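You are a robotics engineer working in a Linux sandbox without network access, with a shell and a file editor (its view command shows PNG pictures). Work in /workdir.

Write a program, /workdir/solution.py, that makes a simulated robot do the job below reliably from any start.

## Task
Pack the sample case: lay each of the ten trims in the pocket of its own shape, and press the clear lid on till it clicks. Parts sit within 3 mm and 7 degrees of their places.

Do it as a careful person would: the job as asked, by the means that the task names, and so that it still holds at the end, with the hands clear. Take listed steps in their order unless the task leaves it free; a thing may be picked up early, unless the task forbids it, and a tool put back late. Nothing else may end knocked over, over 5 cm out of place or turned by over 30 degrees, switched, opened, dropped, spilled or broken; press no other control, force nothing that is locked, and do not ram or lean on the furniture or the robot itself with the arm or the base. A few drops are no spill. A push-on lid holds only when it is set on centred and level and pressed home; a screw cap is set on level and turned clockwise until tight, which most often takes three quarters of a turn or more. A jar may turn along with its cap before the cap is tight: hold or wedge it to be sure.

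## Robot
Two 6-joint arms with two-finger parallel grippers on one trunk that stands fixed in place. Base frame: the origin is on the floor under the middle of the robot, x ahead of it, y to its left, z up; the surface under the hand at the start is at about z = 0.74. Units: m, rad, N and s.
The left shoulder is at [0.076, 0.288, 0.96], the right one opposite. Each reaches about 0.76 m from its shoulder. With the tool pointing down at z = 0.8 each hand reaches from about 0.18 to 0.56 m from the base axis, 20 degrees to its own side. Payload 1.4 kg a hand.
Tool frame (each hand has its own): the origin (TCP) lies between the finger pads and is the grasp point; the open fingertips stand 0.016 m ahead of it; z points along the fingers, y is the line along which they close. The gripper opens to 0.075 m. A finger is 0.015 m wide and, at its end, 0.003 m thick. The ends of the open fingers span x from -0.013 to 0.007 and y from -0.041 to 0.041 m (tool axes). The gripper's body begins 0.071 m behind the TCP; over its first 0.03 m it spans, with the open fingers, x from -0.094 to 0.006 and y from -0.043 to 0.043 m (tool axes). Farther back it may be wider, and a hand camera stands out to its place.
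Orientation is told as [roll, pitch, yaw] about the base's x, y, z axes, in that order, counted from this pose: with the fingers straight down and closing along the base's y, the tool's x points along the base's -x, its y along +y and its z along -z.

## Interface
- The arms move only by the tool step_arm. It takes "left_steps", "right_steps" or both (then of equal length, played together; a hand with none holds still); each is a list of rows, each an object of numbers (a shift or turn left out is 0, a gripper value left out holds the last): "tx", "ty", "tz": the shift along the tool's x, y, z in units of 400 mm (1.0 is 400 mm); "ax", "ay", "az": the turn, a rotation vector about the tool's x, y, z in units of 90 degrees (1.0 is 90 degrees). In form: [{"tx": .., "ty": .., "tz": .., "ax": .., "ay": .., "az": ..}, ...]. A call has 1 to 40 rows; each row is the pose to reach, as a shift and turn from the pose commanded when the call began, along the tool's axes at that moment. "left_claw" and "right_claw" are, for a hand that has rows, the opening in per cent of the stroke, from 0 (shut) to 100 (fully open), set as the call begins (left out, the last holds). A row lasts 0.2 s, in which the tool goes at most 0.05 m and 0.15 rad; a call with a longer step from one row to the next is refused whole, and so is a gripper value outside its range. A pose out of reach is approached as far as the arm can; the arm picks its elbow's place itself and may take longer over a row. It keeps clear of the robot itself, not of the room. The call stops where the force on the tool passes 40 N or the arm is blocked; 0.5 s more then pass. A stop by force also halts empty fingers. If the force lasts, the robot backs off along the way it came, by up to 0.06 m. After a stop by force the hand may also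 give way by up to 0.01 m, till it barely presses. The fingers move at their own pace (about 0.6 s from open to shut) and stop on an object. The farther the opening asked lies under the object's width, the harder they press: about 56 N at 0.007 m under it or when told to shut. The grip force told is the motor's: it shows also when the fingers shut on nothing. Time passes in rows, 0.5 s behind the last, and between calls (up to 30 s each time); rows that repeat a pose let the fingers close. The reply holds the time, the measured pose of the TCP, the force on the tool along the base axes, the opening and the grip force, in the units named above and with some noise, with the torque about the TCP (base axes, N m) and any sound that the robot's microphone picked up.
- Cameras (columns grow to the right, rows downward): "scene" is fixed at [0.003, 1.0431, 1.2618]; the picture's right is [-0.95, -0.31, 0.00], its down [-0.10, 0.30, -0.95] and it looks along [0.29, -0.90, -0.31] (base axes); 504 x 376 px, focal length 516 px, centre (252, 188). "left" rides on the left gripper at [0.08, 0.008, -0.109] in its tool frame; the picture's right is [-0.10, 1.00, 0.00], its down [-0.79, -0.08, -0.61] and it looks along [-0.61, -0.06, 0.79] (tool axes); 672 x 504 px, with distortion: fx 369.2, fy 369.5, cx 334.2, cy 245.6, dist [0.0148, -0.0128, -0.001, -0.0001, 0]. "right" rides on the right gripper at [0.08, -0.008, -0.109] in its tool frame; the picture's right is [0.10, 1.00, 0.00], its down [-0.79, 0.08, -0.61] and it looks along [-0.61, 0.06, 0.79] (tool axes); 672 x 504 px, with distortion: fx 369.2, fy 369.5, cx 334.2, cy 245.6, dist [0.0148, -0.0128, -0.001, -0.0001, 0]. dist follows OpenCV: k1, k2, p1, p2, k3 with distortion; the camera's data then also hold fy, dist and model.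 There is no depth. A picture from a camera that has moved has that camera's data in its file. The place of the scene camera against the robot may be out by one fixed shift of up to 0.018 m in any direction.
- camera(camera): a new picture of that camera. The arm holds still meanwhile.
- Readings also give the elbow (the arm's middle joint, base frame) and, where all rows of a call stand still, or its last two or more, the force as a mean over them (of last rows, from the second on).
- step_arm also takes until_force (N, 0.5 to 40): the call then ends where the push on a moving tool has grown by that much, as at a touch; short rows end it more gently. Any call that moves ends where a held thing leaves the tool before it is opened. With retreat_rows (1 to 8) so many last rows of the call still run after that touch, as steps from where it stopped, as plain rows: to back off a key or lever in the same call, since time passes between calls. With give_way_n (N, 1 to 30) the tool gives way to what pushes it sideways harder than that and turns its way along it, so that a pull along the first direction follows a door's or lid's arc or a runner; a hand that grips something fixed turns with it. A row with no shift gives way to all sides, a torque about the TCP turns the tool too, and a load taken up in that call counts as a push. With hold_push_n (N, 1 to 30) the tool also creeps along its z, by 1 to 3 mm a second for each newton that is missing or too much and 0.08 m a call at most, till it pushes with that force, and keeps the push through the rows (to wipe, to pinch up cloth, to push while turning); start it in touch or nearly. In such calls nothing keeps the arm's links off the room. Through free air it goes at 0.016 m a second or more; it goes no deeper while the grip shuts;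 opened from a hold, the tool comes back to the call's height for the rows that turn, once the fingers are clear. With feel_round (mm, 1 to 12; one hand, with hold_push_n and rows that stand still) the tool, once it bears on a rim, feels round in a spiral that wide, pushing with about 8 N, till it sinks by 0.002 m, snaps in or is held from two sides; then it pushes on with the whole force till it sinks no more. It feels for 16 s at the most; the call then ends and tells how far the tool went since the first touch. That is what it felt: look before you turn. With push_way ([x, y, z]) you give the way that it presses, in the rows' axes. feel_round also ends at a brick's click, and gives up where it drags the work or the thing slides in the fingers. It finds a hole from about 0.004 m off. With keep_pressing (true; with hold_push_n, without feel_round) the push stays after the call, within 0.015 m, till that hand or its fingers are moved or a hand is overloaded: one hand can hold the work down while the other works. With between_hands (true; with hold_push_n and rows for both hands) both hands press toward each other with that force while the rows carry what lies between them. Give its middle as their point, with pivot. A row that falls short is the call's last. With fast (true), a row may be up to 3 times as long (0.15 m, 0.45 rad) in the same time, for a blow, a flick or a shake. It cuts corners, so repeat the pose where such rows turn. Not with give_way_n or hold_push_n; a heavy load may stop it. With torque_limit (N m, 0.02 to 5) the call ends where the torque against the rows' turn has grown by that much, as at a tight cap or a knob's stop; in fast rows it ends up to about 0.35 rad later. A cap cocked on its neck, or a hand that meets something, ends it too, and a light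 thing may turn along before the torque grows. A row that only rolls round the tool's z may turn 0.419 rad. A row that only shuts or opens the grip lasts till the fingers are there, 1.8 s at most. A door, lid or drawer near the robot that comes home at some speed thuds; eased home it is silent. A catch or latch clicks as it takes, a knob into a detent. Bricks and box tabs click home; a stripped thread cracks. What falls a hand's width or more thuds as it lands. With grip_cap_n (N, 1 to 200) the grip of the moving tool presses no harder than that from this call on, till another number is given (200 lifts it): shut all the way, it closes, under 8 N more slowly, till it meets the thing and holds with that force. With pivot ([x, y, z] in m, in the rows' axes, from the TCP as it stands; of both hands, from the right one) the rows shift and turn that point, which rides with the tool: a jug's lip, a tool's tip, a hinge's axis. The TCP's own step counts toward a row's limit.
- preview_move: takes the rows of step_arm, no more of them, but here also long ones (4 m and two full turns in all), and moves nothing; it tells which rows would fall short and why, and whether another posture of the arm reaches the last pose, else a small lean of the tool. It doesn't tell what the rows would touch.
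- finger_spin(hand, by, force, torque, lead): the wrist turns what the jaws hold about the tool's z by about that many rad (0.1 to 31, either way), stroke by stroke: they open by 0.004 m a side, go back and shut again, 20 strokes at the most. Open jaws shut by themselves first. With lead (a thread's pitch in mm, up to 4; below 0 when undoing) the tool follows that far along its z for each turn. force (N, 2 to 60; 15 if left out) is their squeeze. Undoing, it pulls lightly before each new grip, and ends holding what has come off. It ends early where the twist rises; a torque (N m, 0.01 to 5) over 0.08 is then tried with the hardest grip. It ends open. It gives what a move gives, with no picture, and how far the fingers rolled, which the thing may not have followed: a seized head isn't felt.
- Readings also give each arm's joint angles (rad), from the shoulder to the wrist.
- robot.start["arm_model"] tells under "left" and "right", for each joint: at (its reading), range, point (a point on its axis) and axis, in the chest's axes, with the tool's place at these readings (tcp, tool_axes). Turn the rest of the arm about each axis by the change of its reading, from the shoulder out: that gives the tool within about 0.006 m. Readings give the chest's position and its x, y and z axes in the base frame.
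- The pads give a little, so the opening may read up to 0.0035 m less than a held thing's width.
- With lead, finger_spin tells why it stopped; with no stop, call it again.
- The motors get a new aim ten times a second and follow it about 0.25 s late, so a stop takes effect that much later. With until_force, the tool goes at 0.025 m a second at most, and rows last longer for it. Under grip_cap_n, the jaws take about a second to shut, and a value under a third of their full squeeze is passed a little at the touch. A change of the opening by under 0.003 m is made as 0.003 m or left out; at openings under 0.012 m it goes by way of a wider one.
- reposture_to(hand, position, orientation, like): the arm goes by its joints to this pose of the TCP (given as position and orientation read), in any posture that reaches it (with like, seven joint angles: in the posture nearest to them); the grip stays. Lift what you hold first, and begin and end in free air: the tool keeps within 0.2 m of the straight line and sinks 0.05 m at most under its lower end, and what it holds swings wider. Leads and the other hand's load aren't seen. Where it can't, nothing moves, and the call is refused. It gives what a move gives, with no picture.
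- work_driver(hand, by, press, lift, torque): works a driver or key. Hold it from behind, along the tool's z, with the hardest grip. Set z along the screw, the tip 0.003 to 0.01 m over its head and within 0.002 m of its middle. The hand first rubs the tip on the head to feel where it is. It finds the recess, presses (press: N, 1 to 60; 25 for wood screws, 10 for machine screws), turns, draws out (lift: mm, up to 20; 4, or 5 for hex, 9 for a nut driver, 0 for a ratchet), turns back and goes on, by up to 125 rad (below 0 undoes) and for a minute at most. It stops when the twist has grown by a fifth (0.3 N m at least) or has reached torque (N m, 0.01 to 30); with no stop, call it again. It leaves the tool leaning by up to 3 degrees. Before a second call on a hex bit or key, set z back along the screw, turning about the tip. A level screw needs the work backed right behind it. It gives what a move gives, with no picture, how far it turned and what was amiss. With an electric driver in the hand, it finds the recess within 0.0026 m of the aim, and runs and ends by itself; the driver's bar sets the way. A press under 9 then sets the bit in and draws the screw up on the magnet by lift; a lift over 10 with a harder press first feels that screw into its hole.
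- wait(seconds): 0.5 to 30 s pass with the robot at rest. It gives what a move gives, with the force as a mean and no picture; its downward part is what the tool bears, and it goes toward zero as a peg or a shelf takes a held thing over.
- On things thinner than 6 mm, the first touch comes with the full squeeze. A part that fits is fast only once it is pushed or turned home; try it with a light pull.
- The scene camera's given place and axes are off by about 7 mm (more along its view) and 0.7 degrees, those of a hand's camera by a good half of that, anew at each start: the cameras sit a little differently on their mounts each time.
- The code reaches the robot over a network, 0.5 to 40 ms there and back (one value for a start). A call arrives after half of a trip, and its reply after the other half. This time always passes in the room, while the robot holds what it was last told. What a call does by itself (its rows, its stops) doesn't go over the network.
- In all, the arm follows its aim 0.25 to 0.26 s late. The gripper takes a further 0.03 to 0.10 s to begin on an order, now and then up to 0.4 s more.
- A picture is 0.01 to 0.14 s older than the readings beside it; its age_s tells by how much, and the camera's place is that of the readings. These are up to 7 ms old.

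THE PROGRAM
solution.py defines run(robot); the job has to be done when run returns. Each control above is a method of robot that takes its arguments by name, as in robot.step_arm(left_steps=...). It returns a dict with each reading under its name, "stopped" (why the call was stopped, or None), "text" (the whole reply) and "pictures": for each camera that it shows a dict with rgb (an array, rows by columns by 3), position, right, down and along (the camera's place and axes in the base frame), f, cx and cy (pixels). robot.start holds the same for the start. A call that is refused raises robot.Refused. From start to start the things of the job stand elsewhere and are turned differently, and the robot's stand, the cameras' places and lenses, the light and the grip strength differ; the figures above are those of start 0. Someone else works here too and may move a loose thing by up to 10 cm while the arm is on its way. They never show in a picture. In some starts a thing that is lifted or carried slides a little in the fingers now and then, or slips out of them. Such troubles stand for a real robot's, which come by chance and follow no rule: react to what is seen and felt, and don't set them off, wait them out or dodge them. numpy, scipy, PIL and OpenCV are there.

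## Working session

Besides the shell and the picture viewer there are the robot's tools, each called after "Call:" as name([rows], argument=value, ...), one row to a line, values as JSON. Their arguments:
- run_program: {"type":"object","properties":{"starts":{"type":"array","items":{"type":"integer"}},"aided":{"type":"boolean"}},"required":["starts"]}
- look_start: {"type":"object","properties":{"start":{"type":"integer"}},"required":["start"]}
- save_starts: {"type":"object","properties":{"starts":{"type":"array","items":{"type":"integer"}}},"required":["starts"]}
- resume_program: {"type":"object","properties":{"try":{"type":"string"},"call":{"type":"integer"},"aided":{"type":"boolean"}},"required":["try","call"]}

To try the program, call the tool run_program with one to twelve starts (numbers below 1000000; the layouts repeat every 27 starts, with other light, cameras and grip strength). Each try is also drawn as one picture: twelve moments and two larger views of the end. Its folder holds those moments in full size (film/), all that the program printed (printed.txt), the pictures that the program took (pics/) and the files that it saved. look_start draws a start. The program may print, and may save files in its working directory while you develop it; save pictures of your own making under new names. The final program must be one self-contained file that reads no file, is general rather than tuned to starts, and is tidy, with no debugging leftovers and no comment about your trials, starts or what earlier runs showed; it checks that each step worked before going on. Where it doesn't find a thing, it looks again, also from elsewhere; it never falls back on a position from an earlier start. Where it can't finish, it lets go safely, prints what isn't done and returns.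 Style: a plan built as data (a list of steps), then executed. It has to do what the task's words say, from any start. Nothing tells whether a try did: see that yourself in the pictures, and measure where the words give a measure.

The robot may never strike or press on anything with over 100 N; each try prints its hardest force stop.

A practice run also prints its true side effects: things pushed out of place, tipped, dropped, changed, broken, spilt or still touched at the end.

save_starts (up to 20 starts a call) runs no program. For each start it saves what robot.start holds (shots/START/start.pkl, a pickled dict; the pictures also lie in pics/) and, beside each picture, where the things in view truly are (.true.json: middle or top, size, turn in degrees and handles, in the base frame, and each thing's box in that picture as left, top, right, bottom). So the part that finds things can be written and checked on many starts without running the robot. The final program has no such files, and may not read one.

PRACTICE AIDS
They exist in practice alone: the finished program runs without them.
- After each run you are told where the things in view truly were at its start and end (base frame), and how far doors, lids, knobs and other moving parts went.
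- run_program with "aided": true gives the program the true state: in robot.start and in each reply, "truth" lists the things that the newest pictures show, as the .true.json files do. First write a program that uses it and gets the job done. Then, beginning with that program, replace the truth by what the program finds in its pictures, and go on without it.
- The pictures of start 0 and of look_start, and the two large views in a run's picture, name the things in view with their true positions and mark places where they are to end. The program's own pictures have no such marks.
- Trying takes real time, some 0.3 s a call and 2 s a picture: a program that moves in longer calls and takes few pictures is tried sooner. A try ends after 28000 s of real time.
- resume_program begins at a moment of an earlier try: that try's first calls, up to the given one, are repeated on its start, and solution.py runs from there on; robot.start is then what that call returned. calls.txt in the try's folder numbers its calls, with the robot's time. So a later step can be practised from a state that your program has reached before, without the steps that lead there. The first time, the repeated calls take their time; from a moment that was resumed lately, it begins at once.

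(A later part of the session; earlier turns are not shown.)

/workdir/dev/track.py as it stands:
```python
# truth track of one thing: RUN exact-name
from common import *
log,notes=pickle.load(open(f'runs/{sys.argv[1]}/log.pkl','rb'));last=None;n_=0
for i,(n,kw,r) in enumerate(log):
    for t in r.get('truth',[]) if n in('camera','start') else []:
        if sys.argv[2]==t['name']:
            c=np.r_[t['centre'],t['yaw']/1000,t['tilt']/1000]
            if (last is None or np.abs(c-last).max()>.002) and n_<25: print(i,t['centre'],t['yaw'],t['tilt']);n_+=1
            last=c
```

Call:
resume_program(try="020_start7", call=564, aided=true)

```text
start 7: the program ran to its end; ended at 1375 s after 331 calls; force stops 0; side effects: none; picture: runs/024_start7/film.png
truly, at the start (base frame, m): sample case middle [0.406, -0.023, 0.75], turned -84.0 degrees; strap buckle middle [0.575, 0.179, 0.746], turned 69.0 degrees; round ring middle [0.7, -0.26, 0.745], turned -73.0 degrees; wedge cord lock middle [0.54, -0.247, 0.746], turned 63.0 degrees; strap slider middle [0.659, -0.192, 0.745], turned 86.0 degrees; triangle ring middle [0.359, -0.202, 0.745], turned -79.0 degrees; oval cord lock middle [0.591, 0.267, 0.746], turned 93.0 degrees; strap hook middle [0.551, -0.095, 0.745], turned 80.0 degrees; half-round ring middle [0.557, 0.043, 0.745], turned 2.0 degrees; ladder lock middle [0.437, -0.216, 0.745], turned -11.0 degrees; bell cord end middle [0.407, 0.217, 0.747], turned -33.0 degrees; sample case lid middle [0.749, 0.087, 0.764], turned -96.0 degrees; drum hood middle [0.385, -0.337, 0.75], turned -90.0 degrees; toggle spring middle [0.38, 0.436, 0.753], turned -90.0 degrees; toggle spring middle [0.38, 0.472, 0.753], turned -90.0 degrees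; toggle spring middle [0.38, 0.508, 0.753], turned -90.0 degrees
truly, at the end (base frame, m): sample case middle [0.406, -0.023, 0.75], turned -84.0 degrees; strap buckle middle [0.427, 0.08, 0.762], turned -83.0 degrees; round ring middle [0.432, 0.029, 0.761], turned -60.0 degrees; wedge cord lock middle [0.437, -0.019, 0.762], turned -84.0 degrees; strap slider middle [0.443, -0.068, 0.761], turned 96.0 degrees; triangle ring middle [0.449, -0.119, 0.761], turned -83.0 degrees; oval cord lock middle [0.364, 0.074, 0.762], turned 94.0 degrees; strap hook middle [0.369, 0.023, 0.761], turned -84.0 degrees; half-round ring middle [0.375, -0.026, 0.761], turned -83.0 degrees; ladder lock middle [0.383, -0.076, 0.761], turned -84.0 degrees; bell cord end middle [0.385, -0.125, 0.763], turned -87.0 degrees; sample case lid middle [0.749, 0.087, 0.764], turned -96.0 degrees; rotor middle [0.358, -0.501, 0.747], turned -70.0 degrees; small thumb nut middle [0.358, -0.565, 0.747], turned -90.0 degrees; floor disc middle [0.352, -0.423, 0.745], turned -90.0 degrees; toggle spring middle [0.38, 0.508, 0.753], turned -90.0 degrees
press the lid on: the lid cannot be reached
press the lid on: the lid cannot be reached
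press the lid on: the lid cannot be reached
press the lid on: the lid cannot be reached
press the lid on: the lid cannot be reached
press the lid on: the lid cannot be reached
press the lid on: the lid cannot be reached
press the lid on: the lid cannot be reached
press the lid on: the lid cannot be reached
not done: lid
```

```bash
cd /workdir; grep -v "press 0\|sync\|seated\|FAILED" runs/024_start7/dbg.txt | cut -c1-130 | head -70; python dev/track.py 024_start7 "sample case lid"
```

```text
836s c8 p1   case 1 229 [0.2 -0.8 -0.1 2.1 -1.8 2.5]
842s c11 p2   case 0.99 256 [0.5 -0.2 -0.1 1.1 0 -0.8]
847s c14 p3   case 0.94 159 [1.2 -0.1 -0.1 -0.3 0.7 -0.4]
850s c17 p4   case 1 191 [-1.3 0.9 0.2 -0.1 1.8 -2.3]
867s c27 p5   case 1 283 [-0.3 1 -0.2 0.1 -0.2 3]
872s c30 p6   case 1 250 [-1.5 -1 -0.8 -0.9 1 -1.1]
877s c33 p7   case 1 298 [-0.5 -0.4 -1.1 0.9 3.1 0.4]
882s c36 p8   case 1 234 [0.6 -1.1 -0.4 -1.8 4.4 -0.7]
898s c44 p9   case 0.99 239 [1.8 1 -0.2 1.9 -2.1 1.6]
904s c47 p10   case 1 267 [0.1 -0.2 0 0.8 0.4 -0.7]
909s c50 p11   case 0.92 175 [0.6 -0.6 -0.2 -1.7 -0.7 1.5]
912s c53 p12   case 0.99 202 [-1.7 1 0.1 -0.8 2.5 -1.4]
929s c63 p13   case 1 306 [1.7 0.4 -0.4 -0.2 -0.8 -1.7]
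934s c66 p14   case 1 260 [-2.7 -0.4 -1 -0.2 0.9 1.2]
937s c69 p15   case 1 271 [0.3 0.3 -0.1 1.4 1.4 -1.6]
943s c72 p16   case 0.99 243 [-0.4 -1.6 -0.5 -1.8 3.8 1.2]
958s c80 p17   case 0.99 242 [2.2 1.2 -0.3 1.7 -1.7 1]
964s c83 p18   case 0.99 268 [0 -0.3 -0.2 0.8 0.1 0.1]
970s c86 p19   case 0.93 163 [0.4 -0.1 -0.4 -0.9 0 0.2]
973s c89 p20   case 0.99 198 [-1.5 0.9 0.3 -0.4 2.5 -1.3]
990s c99 p21   case 1 294 [1.1 -0.4 -0.5 -0.8 0.1 -0.9]
995s c102 p22   case 1 256 [-2 0 -0.9 -0.8 1.2 0.7]
997s c105 p23   case 0.99 256 [0.3 0.6 -0.4 0.8 0.5 -0.7]
1003s c108 p24   case 0.98 244 [-0.7 -1.6 -0.4 -1.9 4.4 1.8]
1019s c116 p25   case 0.99 244 [2.6 1.1 -0.4 2.2 -2.8 -0.2]
1025s c119 p26   case 1 273 [-0.4 -0.3 -0.3 0.5 0.2 0.2]
1030s c122 p27   case 0.9 163 [0.4 -0.5 -0.5 -1 -1.3 1.1]
1033s c125 p28   case 1 199 [-1.5 1.2 0.6 -0.4 3 -1.4]
1050s c135 p29   case 1 289 [2.8 0.3 0.3 1.2 -2.6 -1.8]
1055s c138 p30   case 1 252 [-3.2 -0.5 -0.8 -0.6 0.4 1.2]
1058s c141 p31   case 0.99 262 [-0.3 0.6 -0.5 1.3 0.7 -0.8]
1064s c144 p32   case 0.98 245 [-0.2 -2 -0.4 -1.9 4.3 0.9]
1080s c152 p33   case 1 237 [1.9 1.2 -0.2 1.6 -1.6 1.9]
1086s c155 p34   case 1 269 [0.3 -0.2 -0.3 0.7 0.3 -0.9]
1091s c158 p35   case 0.93 163 [0 -0.4 -0.3 -0.8 -0.2 0.9]
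1094s c161 p36   case 0.99 197 [-0.7 0.4 0.1 -0.5 2.2 -2]
1111s c171 p37   case 1 292 [-0.2 1.4 -0.4 -0.4 0.6 1.9]
1116s c174 p38   case 0.99 256 [-0.8 -0.8 -0.9 0.1 0.1 -2]
1118s c177 p39   case 1 260 [-0.6 0.3 -0.6 1 1.3 -0.4]
1124s c180 p40   case 0.98 239 [0 -1.7 -0.4 -2.1 4.2 0.3]
1140s c188 p41   case 0.99 241 [3.2 1.7 -0.2 1.8 -1.7 -1.4]
1146s c191 p42   case 1 267 [-0.8 -0.7 -0.2 0.9 0 2.6]
1151s c194 p43   case 0.93 159 [0.5 -0.5 -0.3 -1.1 -0.1 0.3]
1155s c197 p44   case 0.98 197 [-1.6 0.5 0.1 -0.6 2.2 -1]
1172s c207 p45   case 1 294 [1.4 0.4 -0.6 -0.7 -0.6 -1.8]
1176s c210 p46   case 1 262 [-2.2 -0.2 -0.8 -1.1 0.8 1.6]
1179s c213 p47   case 0.99 257 [-0.3 0.9 -0.5 0.9 0.5 -0.6]
1185s c216 p48   case 0.99 246 [-0.2 -1.9 -0.4 -1 2.9 1.3]
1201s c224 p49   case 1 243 [2.6 1.7 -0.1 2.4 -1 -1.3]
1207s c227 p50   case 1 271 [-0.2 -1.2 0 0.6 0.4 0.7]
1212s c230 p51   case 0.93 163 [0.5 -0.2 -0.2 -1 -0.2 0.8]
1215s c233 p52   case 0.99 195 [-1.4 0.5 0.2 -0.5 2.4 -1.9]
1232s c243 p53   case 1 299 [-0.1 1.2 -0.4 -1 0.6 2.8]
1237s c246 p54   case 1 259 [-1.3 -0.7 -0.8 0 0.2 -1.5]
1240s c249 p55   case 0.99 256 [0.1 0.2 -0.6 0.9 0.8 -1.6]
1245s c252 p56   case 0.99 243 [-0.3 -1.6 -0.5 -2.3 4.1 1.3]
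1261s c260 p57   case 0.99 241 [2.2 1.9 -0.4 3 -0.9 -0.6]
1267s c263 p58   case 0.99 266 [-0.4 -0.9 -0.1 1 0.2 1.2]
1272s c266 p59   case 0.93 162 [0.6 -0.5 -0.3 -1.2 -1.5 1.1]
1276s c269 p60   case 0.98 196 [-1 0.5 0 -0.4 2.2 -2]
1292s c279 p61   case 1 292 [0.7 0.2 -0.5 -1.2 0.9 0]
1298s c282 p62   case 1 254 [-1.7 0.3 -1 -0.5 1.7 0.1]
1300s c285 p63   case 1 261 [0 -0.1 -0.5 1 0.8 -1.6]
1306s c288 p64   case 0.98 247 [-0.3 -1.6 -0.5 -1.8 4.3 1.8]
1322s c296 p65   case 0.99 243 [3 2.2 -0.1 2.5 -1.4 -2.3]
1328s c299 p66   case 0.99 269 [-1 -1 0 1.1 0.1 3.6]
1333s c302 p67   case 0.94 164 [0.5 -0.4 -0.2 -0.9 0.1 -0.6]
1336s c305 p68   case 0.97 194 [-0.8 0.7 0.3 -0.6 2.1 -1.5]
1353s c315 p69   case 1 293 [-0.4 1.1 -0.4 -0.1 -0.1 3.3]
1358s c318 p70   case 0.99 259 [-1 -1 -0.9 -0.3 0.1 -1.3]
0 [0.749, 0.087, 0.764] -96.0 0
```

```bash
cd /workdir && wc -l src/*.py && cat dev/build.sh && ls runs | tail -15
```

```text
   178 src/arm.py
   111 src/bench.py
    69 src/calib.py
    49 src/exp_base.py
   158 src/find.py
   170 src/geom.py
   598 src/job.py
   227 src/models.py
   106 src/motion.py
   249 src/plan.py
    84 src/shapes.py
   173 src/view.py
  2172 total
#!/bin/sh
cd /workdir/src
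cat geom.py shapes.py view.py models.py find.py arm.py calib.py bench.py plan.py motion.py job.py "$@" ../dev/rec.py > ../solution.py
python -m py_compile ../solution.py && echo built
019_start16
019_start22
019_start24
019_start3
019_start7
020_start1
020_start11
020_start13
020_start24
020_start3
020_start7
021_start7
022_start7
023_start7
024_start7
```

```bash
cd /workdir && cat src/plan.py
```

```text
# ------------------------------------------------------------------- planning

RELAY_COST, DRAG_COST = 2.5, 5.5
LEANS = np.radians([0, 10, 20, 28, 35, 41, 46, 51, 56, 60, 63, -12, -24, -36])
PAD = np.array([(x, 0, z) for z in np.arange(15.5, -25, -0.5)
                for x in np.arange(6, np.interp(-z, -FINGER[:, 0], FINGER[:, 1]), -0.5)]) / 1000


@dataclass(eq=False)
class Hold:
    """One way of holding a part."""
    arm: Arm
    grip: Grip
    lean: float
    tool: np.ndarray        # in the part's frame
    cost: float

    @property
    def settled(self):
        """The tool in the part's frame once the fingers have shut."""
        return shift(*self.grip.middle) @ pose(rz(-self.grip.skew)) @ shift(*-self.grip.middle) @ self.tool


@dataclass
class Move:
    """Take a part with a hold and set it down at a place; a seat is a place in the case's frame."""
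    hold: Hold
    cost: float
    place: np.ndarray = None
    seat: np.ndarray = None


def holds_of(part, arms):
    holds = []
    for lean in LEANS:
        R = tool_pose(0, 0, 0, 0, lean)
        pad = apply(R, PAD)
        low = pad[:, 2].min()
        for grip in part.grips:
            touch = np.array([pad[pad[:, 2] < low + part.height - grip.middle[2], 0].mean(), 0, low])
            for quarter in (-0.5, 0.5):
                tool = flat(*grip.middle, grip.turn + quarter * math.pi) @ shift(*-touch) @ R
                holds += [Hold(arm, grip, lean, tool, 2 * lean ** 2 + grip.cost) for arm in arms]
    return holds


def bearing(arm, point):
    return math.atan2(point[1] - BASE_Y * SIDE[arm.side], point[0] - BASE_X)


def reach_to(place):
    return math.hypot(place[0, 3] - BASE_X, abs(place[1, 3]) - BASE_Y)


def clear_of_robot(side, P):
    """Whether the hand's points keep off the robot's plinth and out of the other arm's parking place."""
    gap = np.maximum(P[:, ::2] - PLINTH, 0)
    return np.linalg.norm(gap, axis=1).min() > 0.02 and (P[:, 1] * SIDE[side]).min() > -0.3


def pose_cost(arm, tool, opening, terrain):
    """What it costs to land the hand at a pose; infinite where it is out of reach or would hit something."""
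    links = arm.links(tool)
    if links is None:
        return math.inf
    hand = hand_surface(opening)
    P = apply(tool, hand)
    P[:, 2] -= 0.045 * np.maximum(-hand[:, 2], 0)
    known, unknown, near, _ = terrain.depths(P)
    if known > 0.0005 or unknown > 0.012 or not clear_of_robot(arm.side, P):
        return math.inf
    room = np.minimum(links - JOINT_LOW, JOINT_HIGH - links)
    return (300 * max(unknown, 0) + 30 * np.clip(near, 0, 0.02) + 4 * max(0.9 - links[2] - FORE_ANGLE, 0) ** 2
            + 8 * np.sum(np.maximum(0.25 - room, 0) ** 2) + 0.3 * links[4] ** 2)


def can_reach(arm, tool, opening, margin=JOINT_MARGIN):
    """The joint readings for a pose, if the hand keeps clear of the robot both as it is and as it is read."""
    q = arm.solve(tool, margin)
    if q is not None and all(clear_of_robot(arm.side, apply(T, hand_surface(opening))) for T in (tool, forward(arm.side, q))):
        return q
    return None


def can_land(arm, tool, opening):
    return all(can_reach(arm, shift(z=rise) @ tool, opening) is not None for rise in (0, 0.03, 0.055))


class Planner:
    """Finds the next move for one part."""

    def __init__(self, bench, arms, part, failed=()):
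        self.bench, self.arms, self.part, self.failed = bench, arms, part, failed
        self.terrain = Terrain(bench, [part])
        self.holds = [self.marked(hold) for hold in holds_of(part, arms)]
        self.finals = self.final_moves()

    def marked(self, hold):
        """A hold that is like one that has failed costs more."""
        hold.cost += sum(other.arm is hold.arm and apart(other.tool, hold.tool, 1.0) < 0.2 for other in self.failed)
        return hold

    def final_moves(self):
        moves = []
        for hold, seat in itertools.product(self.holds, self.part.seats):
            if abs(hold.lean) < 0.65 and hold.grip.firm:
                tool = shift(z=0.002) @ self.bench.case @ seat @ hold.tool
                cost = pose_cost(hold.arm, tool, hold.grip.release, self.terrain)
                if cost < math.inf and can_land(hold.arm, tool, hold.grip.opening):
                    moves.append(Move(hold, 2 * (cost + hold.cost), seat=seat))
        return sorted(moves, key=lambda move: move.cost)

    def takes(self, place):
        """The holds that can take the part from a place, with their costs, the cheapest first."""
        costs = [(hold.cost + pose_cost(hold.arm, place @ hold.tool, hold.grip.opening, self.terrain), hold)
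                 for hold in self.holds]
        return [(cost, hold) for cost, hold in sorted(costs, key=lambda pair: pair[0])
                if cost < math.inf and can_land(hold.arm, place @ hold.tool, hold.grip.opening)]

    def direct(self, place, limit=math.inf):
        """The cheapest move from a place straight to the seat, if one costs less than the limit."""
        best, tried = None, set()
        for move in self.finals:
            if move.cost >= limit:
                break
            hold = move.hold
            if hold not in tried:
                tried.add(hold)
                cost = move.cost + pose_cost(hold.arm, place @ hold.tool, hold.grip.opening, self.terrain)
                if cost < limit and can_land(hold.arm, place @ hold.tool, hold.grip.opening):
                    best, limit = Move(hold, cost, seat=move.seat), cost
        return best

    def bare_terrain(self):
        bench = copy.copy(self.bench)
        bench.loose = {part: place for part, place in bench.loose.items() if part is not self.part}
        return Terrain(bench)

    def free_places(self, count):
        """Places spread over the bare table where the part would lie clear of everything."""
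        bench, body = self.bench, self.part.body
        terrain, layer = self.bare_terrain(), 2 if self.part is LID else 3
        draws = np.random.default_rng(0).uniform((0.2, -0.35, -math.pi), (0.72, 0.35, math.pi), (20 * count, 3))
        places = (flat(x, y, TABLE, yaw) for x, y, yaw in draws if bench.on_table((x, y)))
        return itertools.islice((place for place in places if terrain.depths(apply(place, body))[layer] < 0.002), count)

    def onward(self, stop, limit):
        move = self.direct(stop, limit - RELAY_COST)
        return move.cost + RELAY_COST if move else math.inf

    def relay(self, place, takes, onward, limit=math.inf):
        """The cheapest move to a free place; onward(place, limit) tells the cost of what follows from there."""
        takes, best = takes[:16], None
        for stop in self.free_places(500) if takes else ():
            way = 2 * np.linalg.norm((stop - place)[:2, 3])
            for cost, hold in takes:
                if cost + way >= limit:
                    break
                tool = stop @ hold.settled
                cost += way + pose_cost(hold.arm, tool, hold.grip.opening, self.terrain)
                if cost < limit and can_land(hold.arm, tool, hold.grip.opening):
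                    cost += onward(stop, limit - cost)
                    if cost < limit:
                        best, limit = Move(hold, cost, place=stop), cost
                    break
        return best

    def presses(self, place, arm, way):
        """Ways of setting the shut fingertips on the far half of a trim, so as to pull it in a direction."""
        part, own = self.part, way @ place[:3, :3]
        spot = apply(place, part.centre + UP * part.height - own * 0.4 * np.max((part.centre - part.rim) @ own))
        for lean, roll in itertools.product(np.radians([20, 32, 40, 46, 51, 56]), np.radians([-60, 60, -85, 85, -105, 105])):
            R = tool_pose(0, 0, 0, bearing(arm, spot), lean) @ pose(rz(roll))
            tip = apply(R, (0, 0, TIP_AHEAD))
            tip[2] = apply(R, TIPS)[:, 2].min()
            yield self.marked(Hold(arm, None, lean, inv(place) @ shift(*spot - tip) @ R, lean ** 2))

    def drag(self, place, limit):
        """The first stroke of the cheapest way to pull a trim to where it can be taken. A stroke is so short
        that the fingertips cannot slip off the near edge and flip the trim."""
        part, terrain, best = self.part, self.bare_terrain(), None
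        for arm, turn in itertools.product(self.arms, np.radians([0, -25, 25, -50, 50, -75, 75])):
            way = -rz(bearing(arm, place[:3, 3]) + turn)[:, 0]
            stroke = 1.1 * np.max((part.rim - part.centre) @ (way @ place[:3, :3]))
            holds = [(hold.cost + pose_cost(arm, place @ hold.tool, 0.0, terrain), hold) for hold in self.presses(place, arm, way)]
            holds = [(cost, hold) for cost, hold in sorted(holds, key=lambda pair: pair[0])
                     if cost < limit and can_land(arm, place @ hold.tool, 0.0)][:10]
            for step in range(1, 13):
                stop = shift(*way * 0.01 * step) @ place
                holds = [(cost, hold) for cost, hold in holds if step > 3 or arm.solve(stop @ hold.tool) is not None
                         and pose_cost(arm, stop @ hold.tool, 0.0, terrain) < math.inf]
                if not holds or terrain.depths(apply(stop, part.body))[2 if step > 1 else 0] > 0.002:
                    break
                cost, hold = holds[0]
                cost += 0.1 * step + 0.5 * turn ** 2
                if step % 2 == 0 and cost < limit:
                    cost += min([take for take, _ in self.takes(stop)] + [math.inf])
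                    if cost < limit:
                        best, limit = Move(hold, cost, place=shift(*way * stroke) @ place), cost
        return best

    def shove(self, place):
        """The best way to sweep the lid nearer, with the straight side of the shut fingers against its handle."""
        terrain, bare, moves = Terrain(self.bench), self.bare_terrain(), []
        handle = apply(place, block_corners(LID.blocks[-1]))
        for arm, sign, hook, lean in itertools.product(self.arms, (-1, 1), np.radians([0, 12, 24]), np.radians([56, 62, 68, 74])):
            heading = bearing(arm, place[:3, 3]) + sign * hook
            R = tool_pose(0, 0, 0, heading, lean) @ pose(rz(sign * math.pi / 2))
            along, push = rz(heading)[:, 0], R[:3, 0]
            tip = handle[np.argmin(handle @ push)] + 0.011 * along - 0.013 * push
            tool = shift(*tip[:2], TABLE + 0.036) @ R @ shift(z=-TIP_AHEAD)
            hold, way = self.marked(Hold(arm, None, lean, inv(place) @ tool, 0.0)), shift(*0.07 * (push - 0.35 * along))
            cost = hold.cost + 0.2 * pose_cost(arm, tool, 0.0, terrain) + 100 * (reach_to(way @ place) - reach_to(place))
            if (cost < 0.5 and can_land(arm, tool, 0.0) and can_land(arm, way @ tool, 0.0)
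                    and bare.depths(apply(way @ place, LID.body))[2] < 0.002):
                moves.append(Move(hold, cost, place=way @ place))
        return min(moves, key=lambda move: move.cost, default=None)

    def next_move(self, place):
        """Straight to the seat if that goes well; else by way of a place from which it does."""
        move = self.direct(place)
        if not move or move.cost > RELAY_COST:
            move = self.relay(place, self.takes(place), self.onward, move.cost if move else math.inf) or move
        effort = move.hold.cost + pose_cost(move.hold.arm, place @ move.hold.tool, move.hold.grip.opening,
                                            self.terrain) if move else math.inf
        if effort > DRAG_COST and place[2, 3] < TABLE + 0.005:
            move = (self.shove(place) if self.part is LID else self.drag(place, effort - 0.5)) or move
        return move

    def put_back(self, hold, place):
        """A move that lays the part, which is in the hand over a place, somewhere on the table."""
        return self.relay(place, [(0.0, hold)], lambda stop, limit: min(self.onward(stop, limit), 10.0))

    def make_room(self, place, others):
        """A move that takes the part out of the hands' way to some other places."""
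        lanes = []
        for other in others:
            base = (BASE_X, math.copysign(BASE_Y, other[1, 3]))
            heading = math.atan2(base[1] - other[1, 3], base[0] - other[0, 3])
            lanes.append(apply(flat(*other[:3, 3], heading), grid((0.07, 0, 0), (0.11, 0.06), 0.01).reshape(-1, 3)))
        lanes, half = np.vstack(lanes), np.abs(self.part.rim).max(0)[:2]

        def onward(stop, limit):
            blocked = np.all(np.abs(apply(inv(stop), lanes)[:, :2]) < half, 1).mean()
            move = self.direct(stop, limit - 100 * blocked)
            return move.cost + 100 * blocked if move else math.inf

        return self.relay(place, self.takes(place), onward, onward(place, math.inf) - 1)
```

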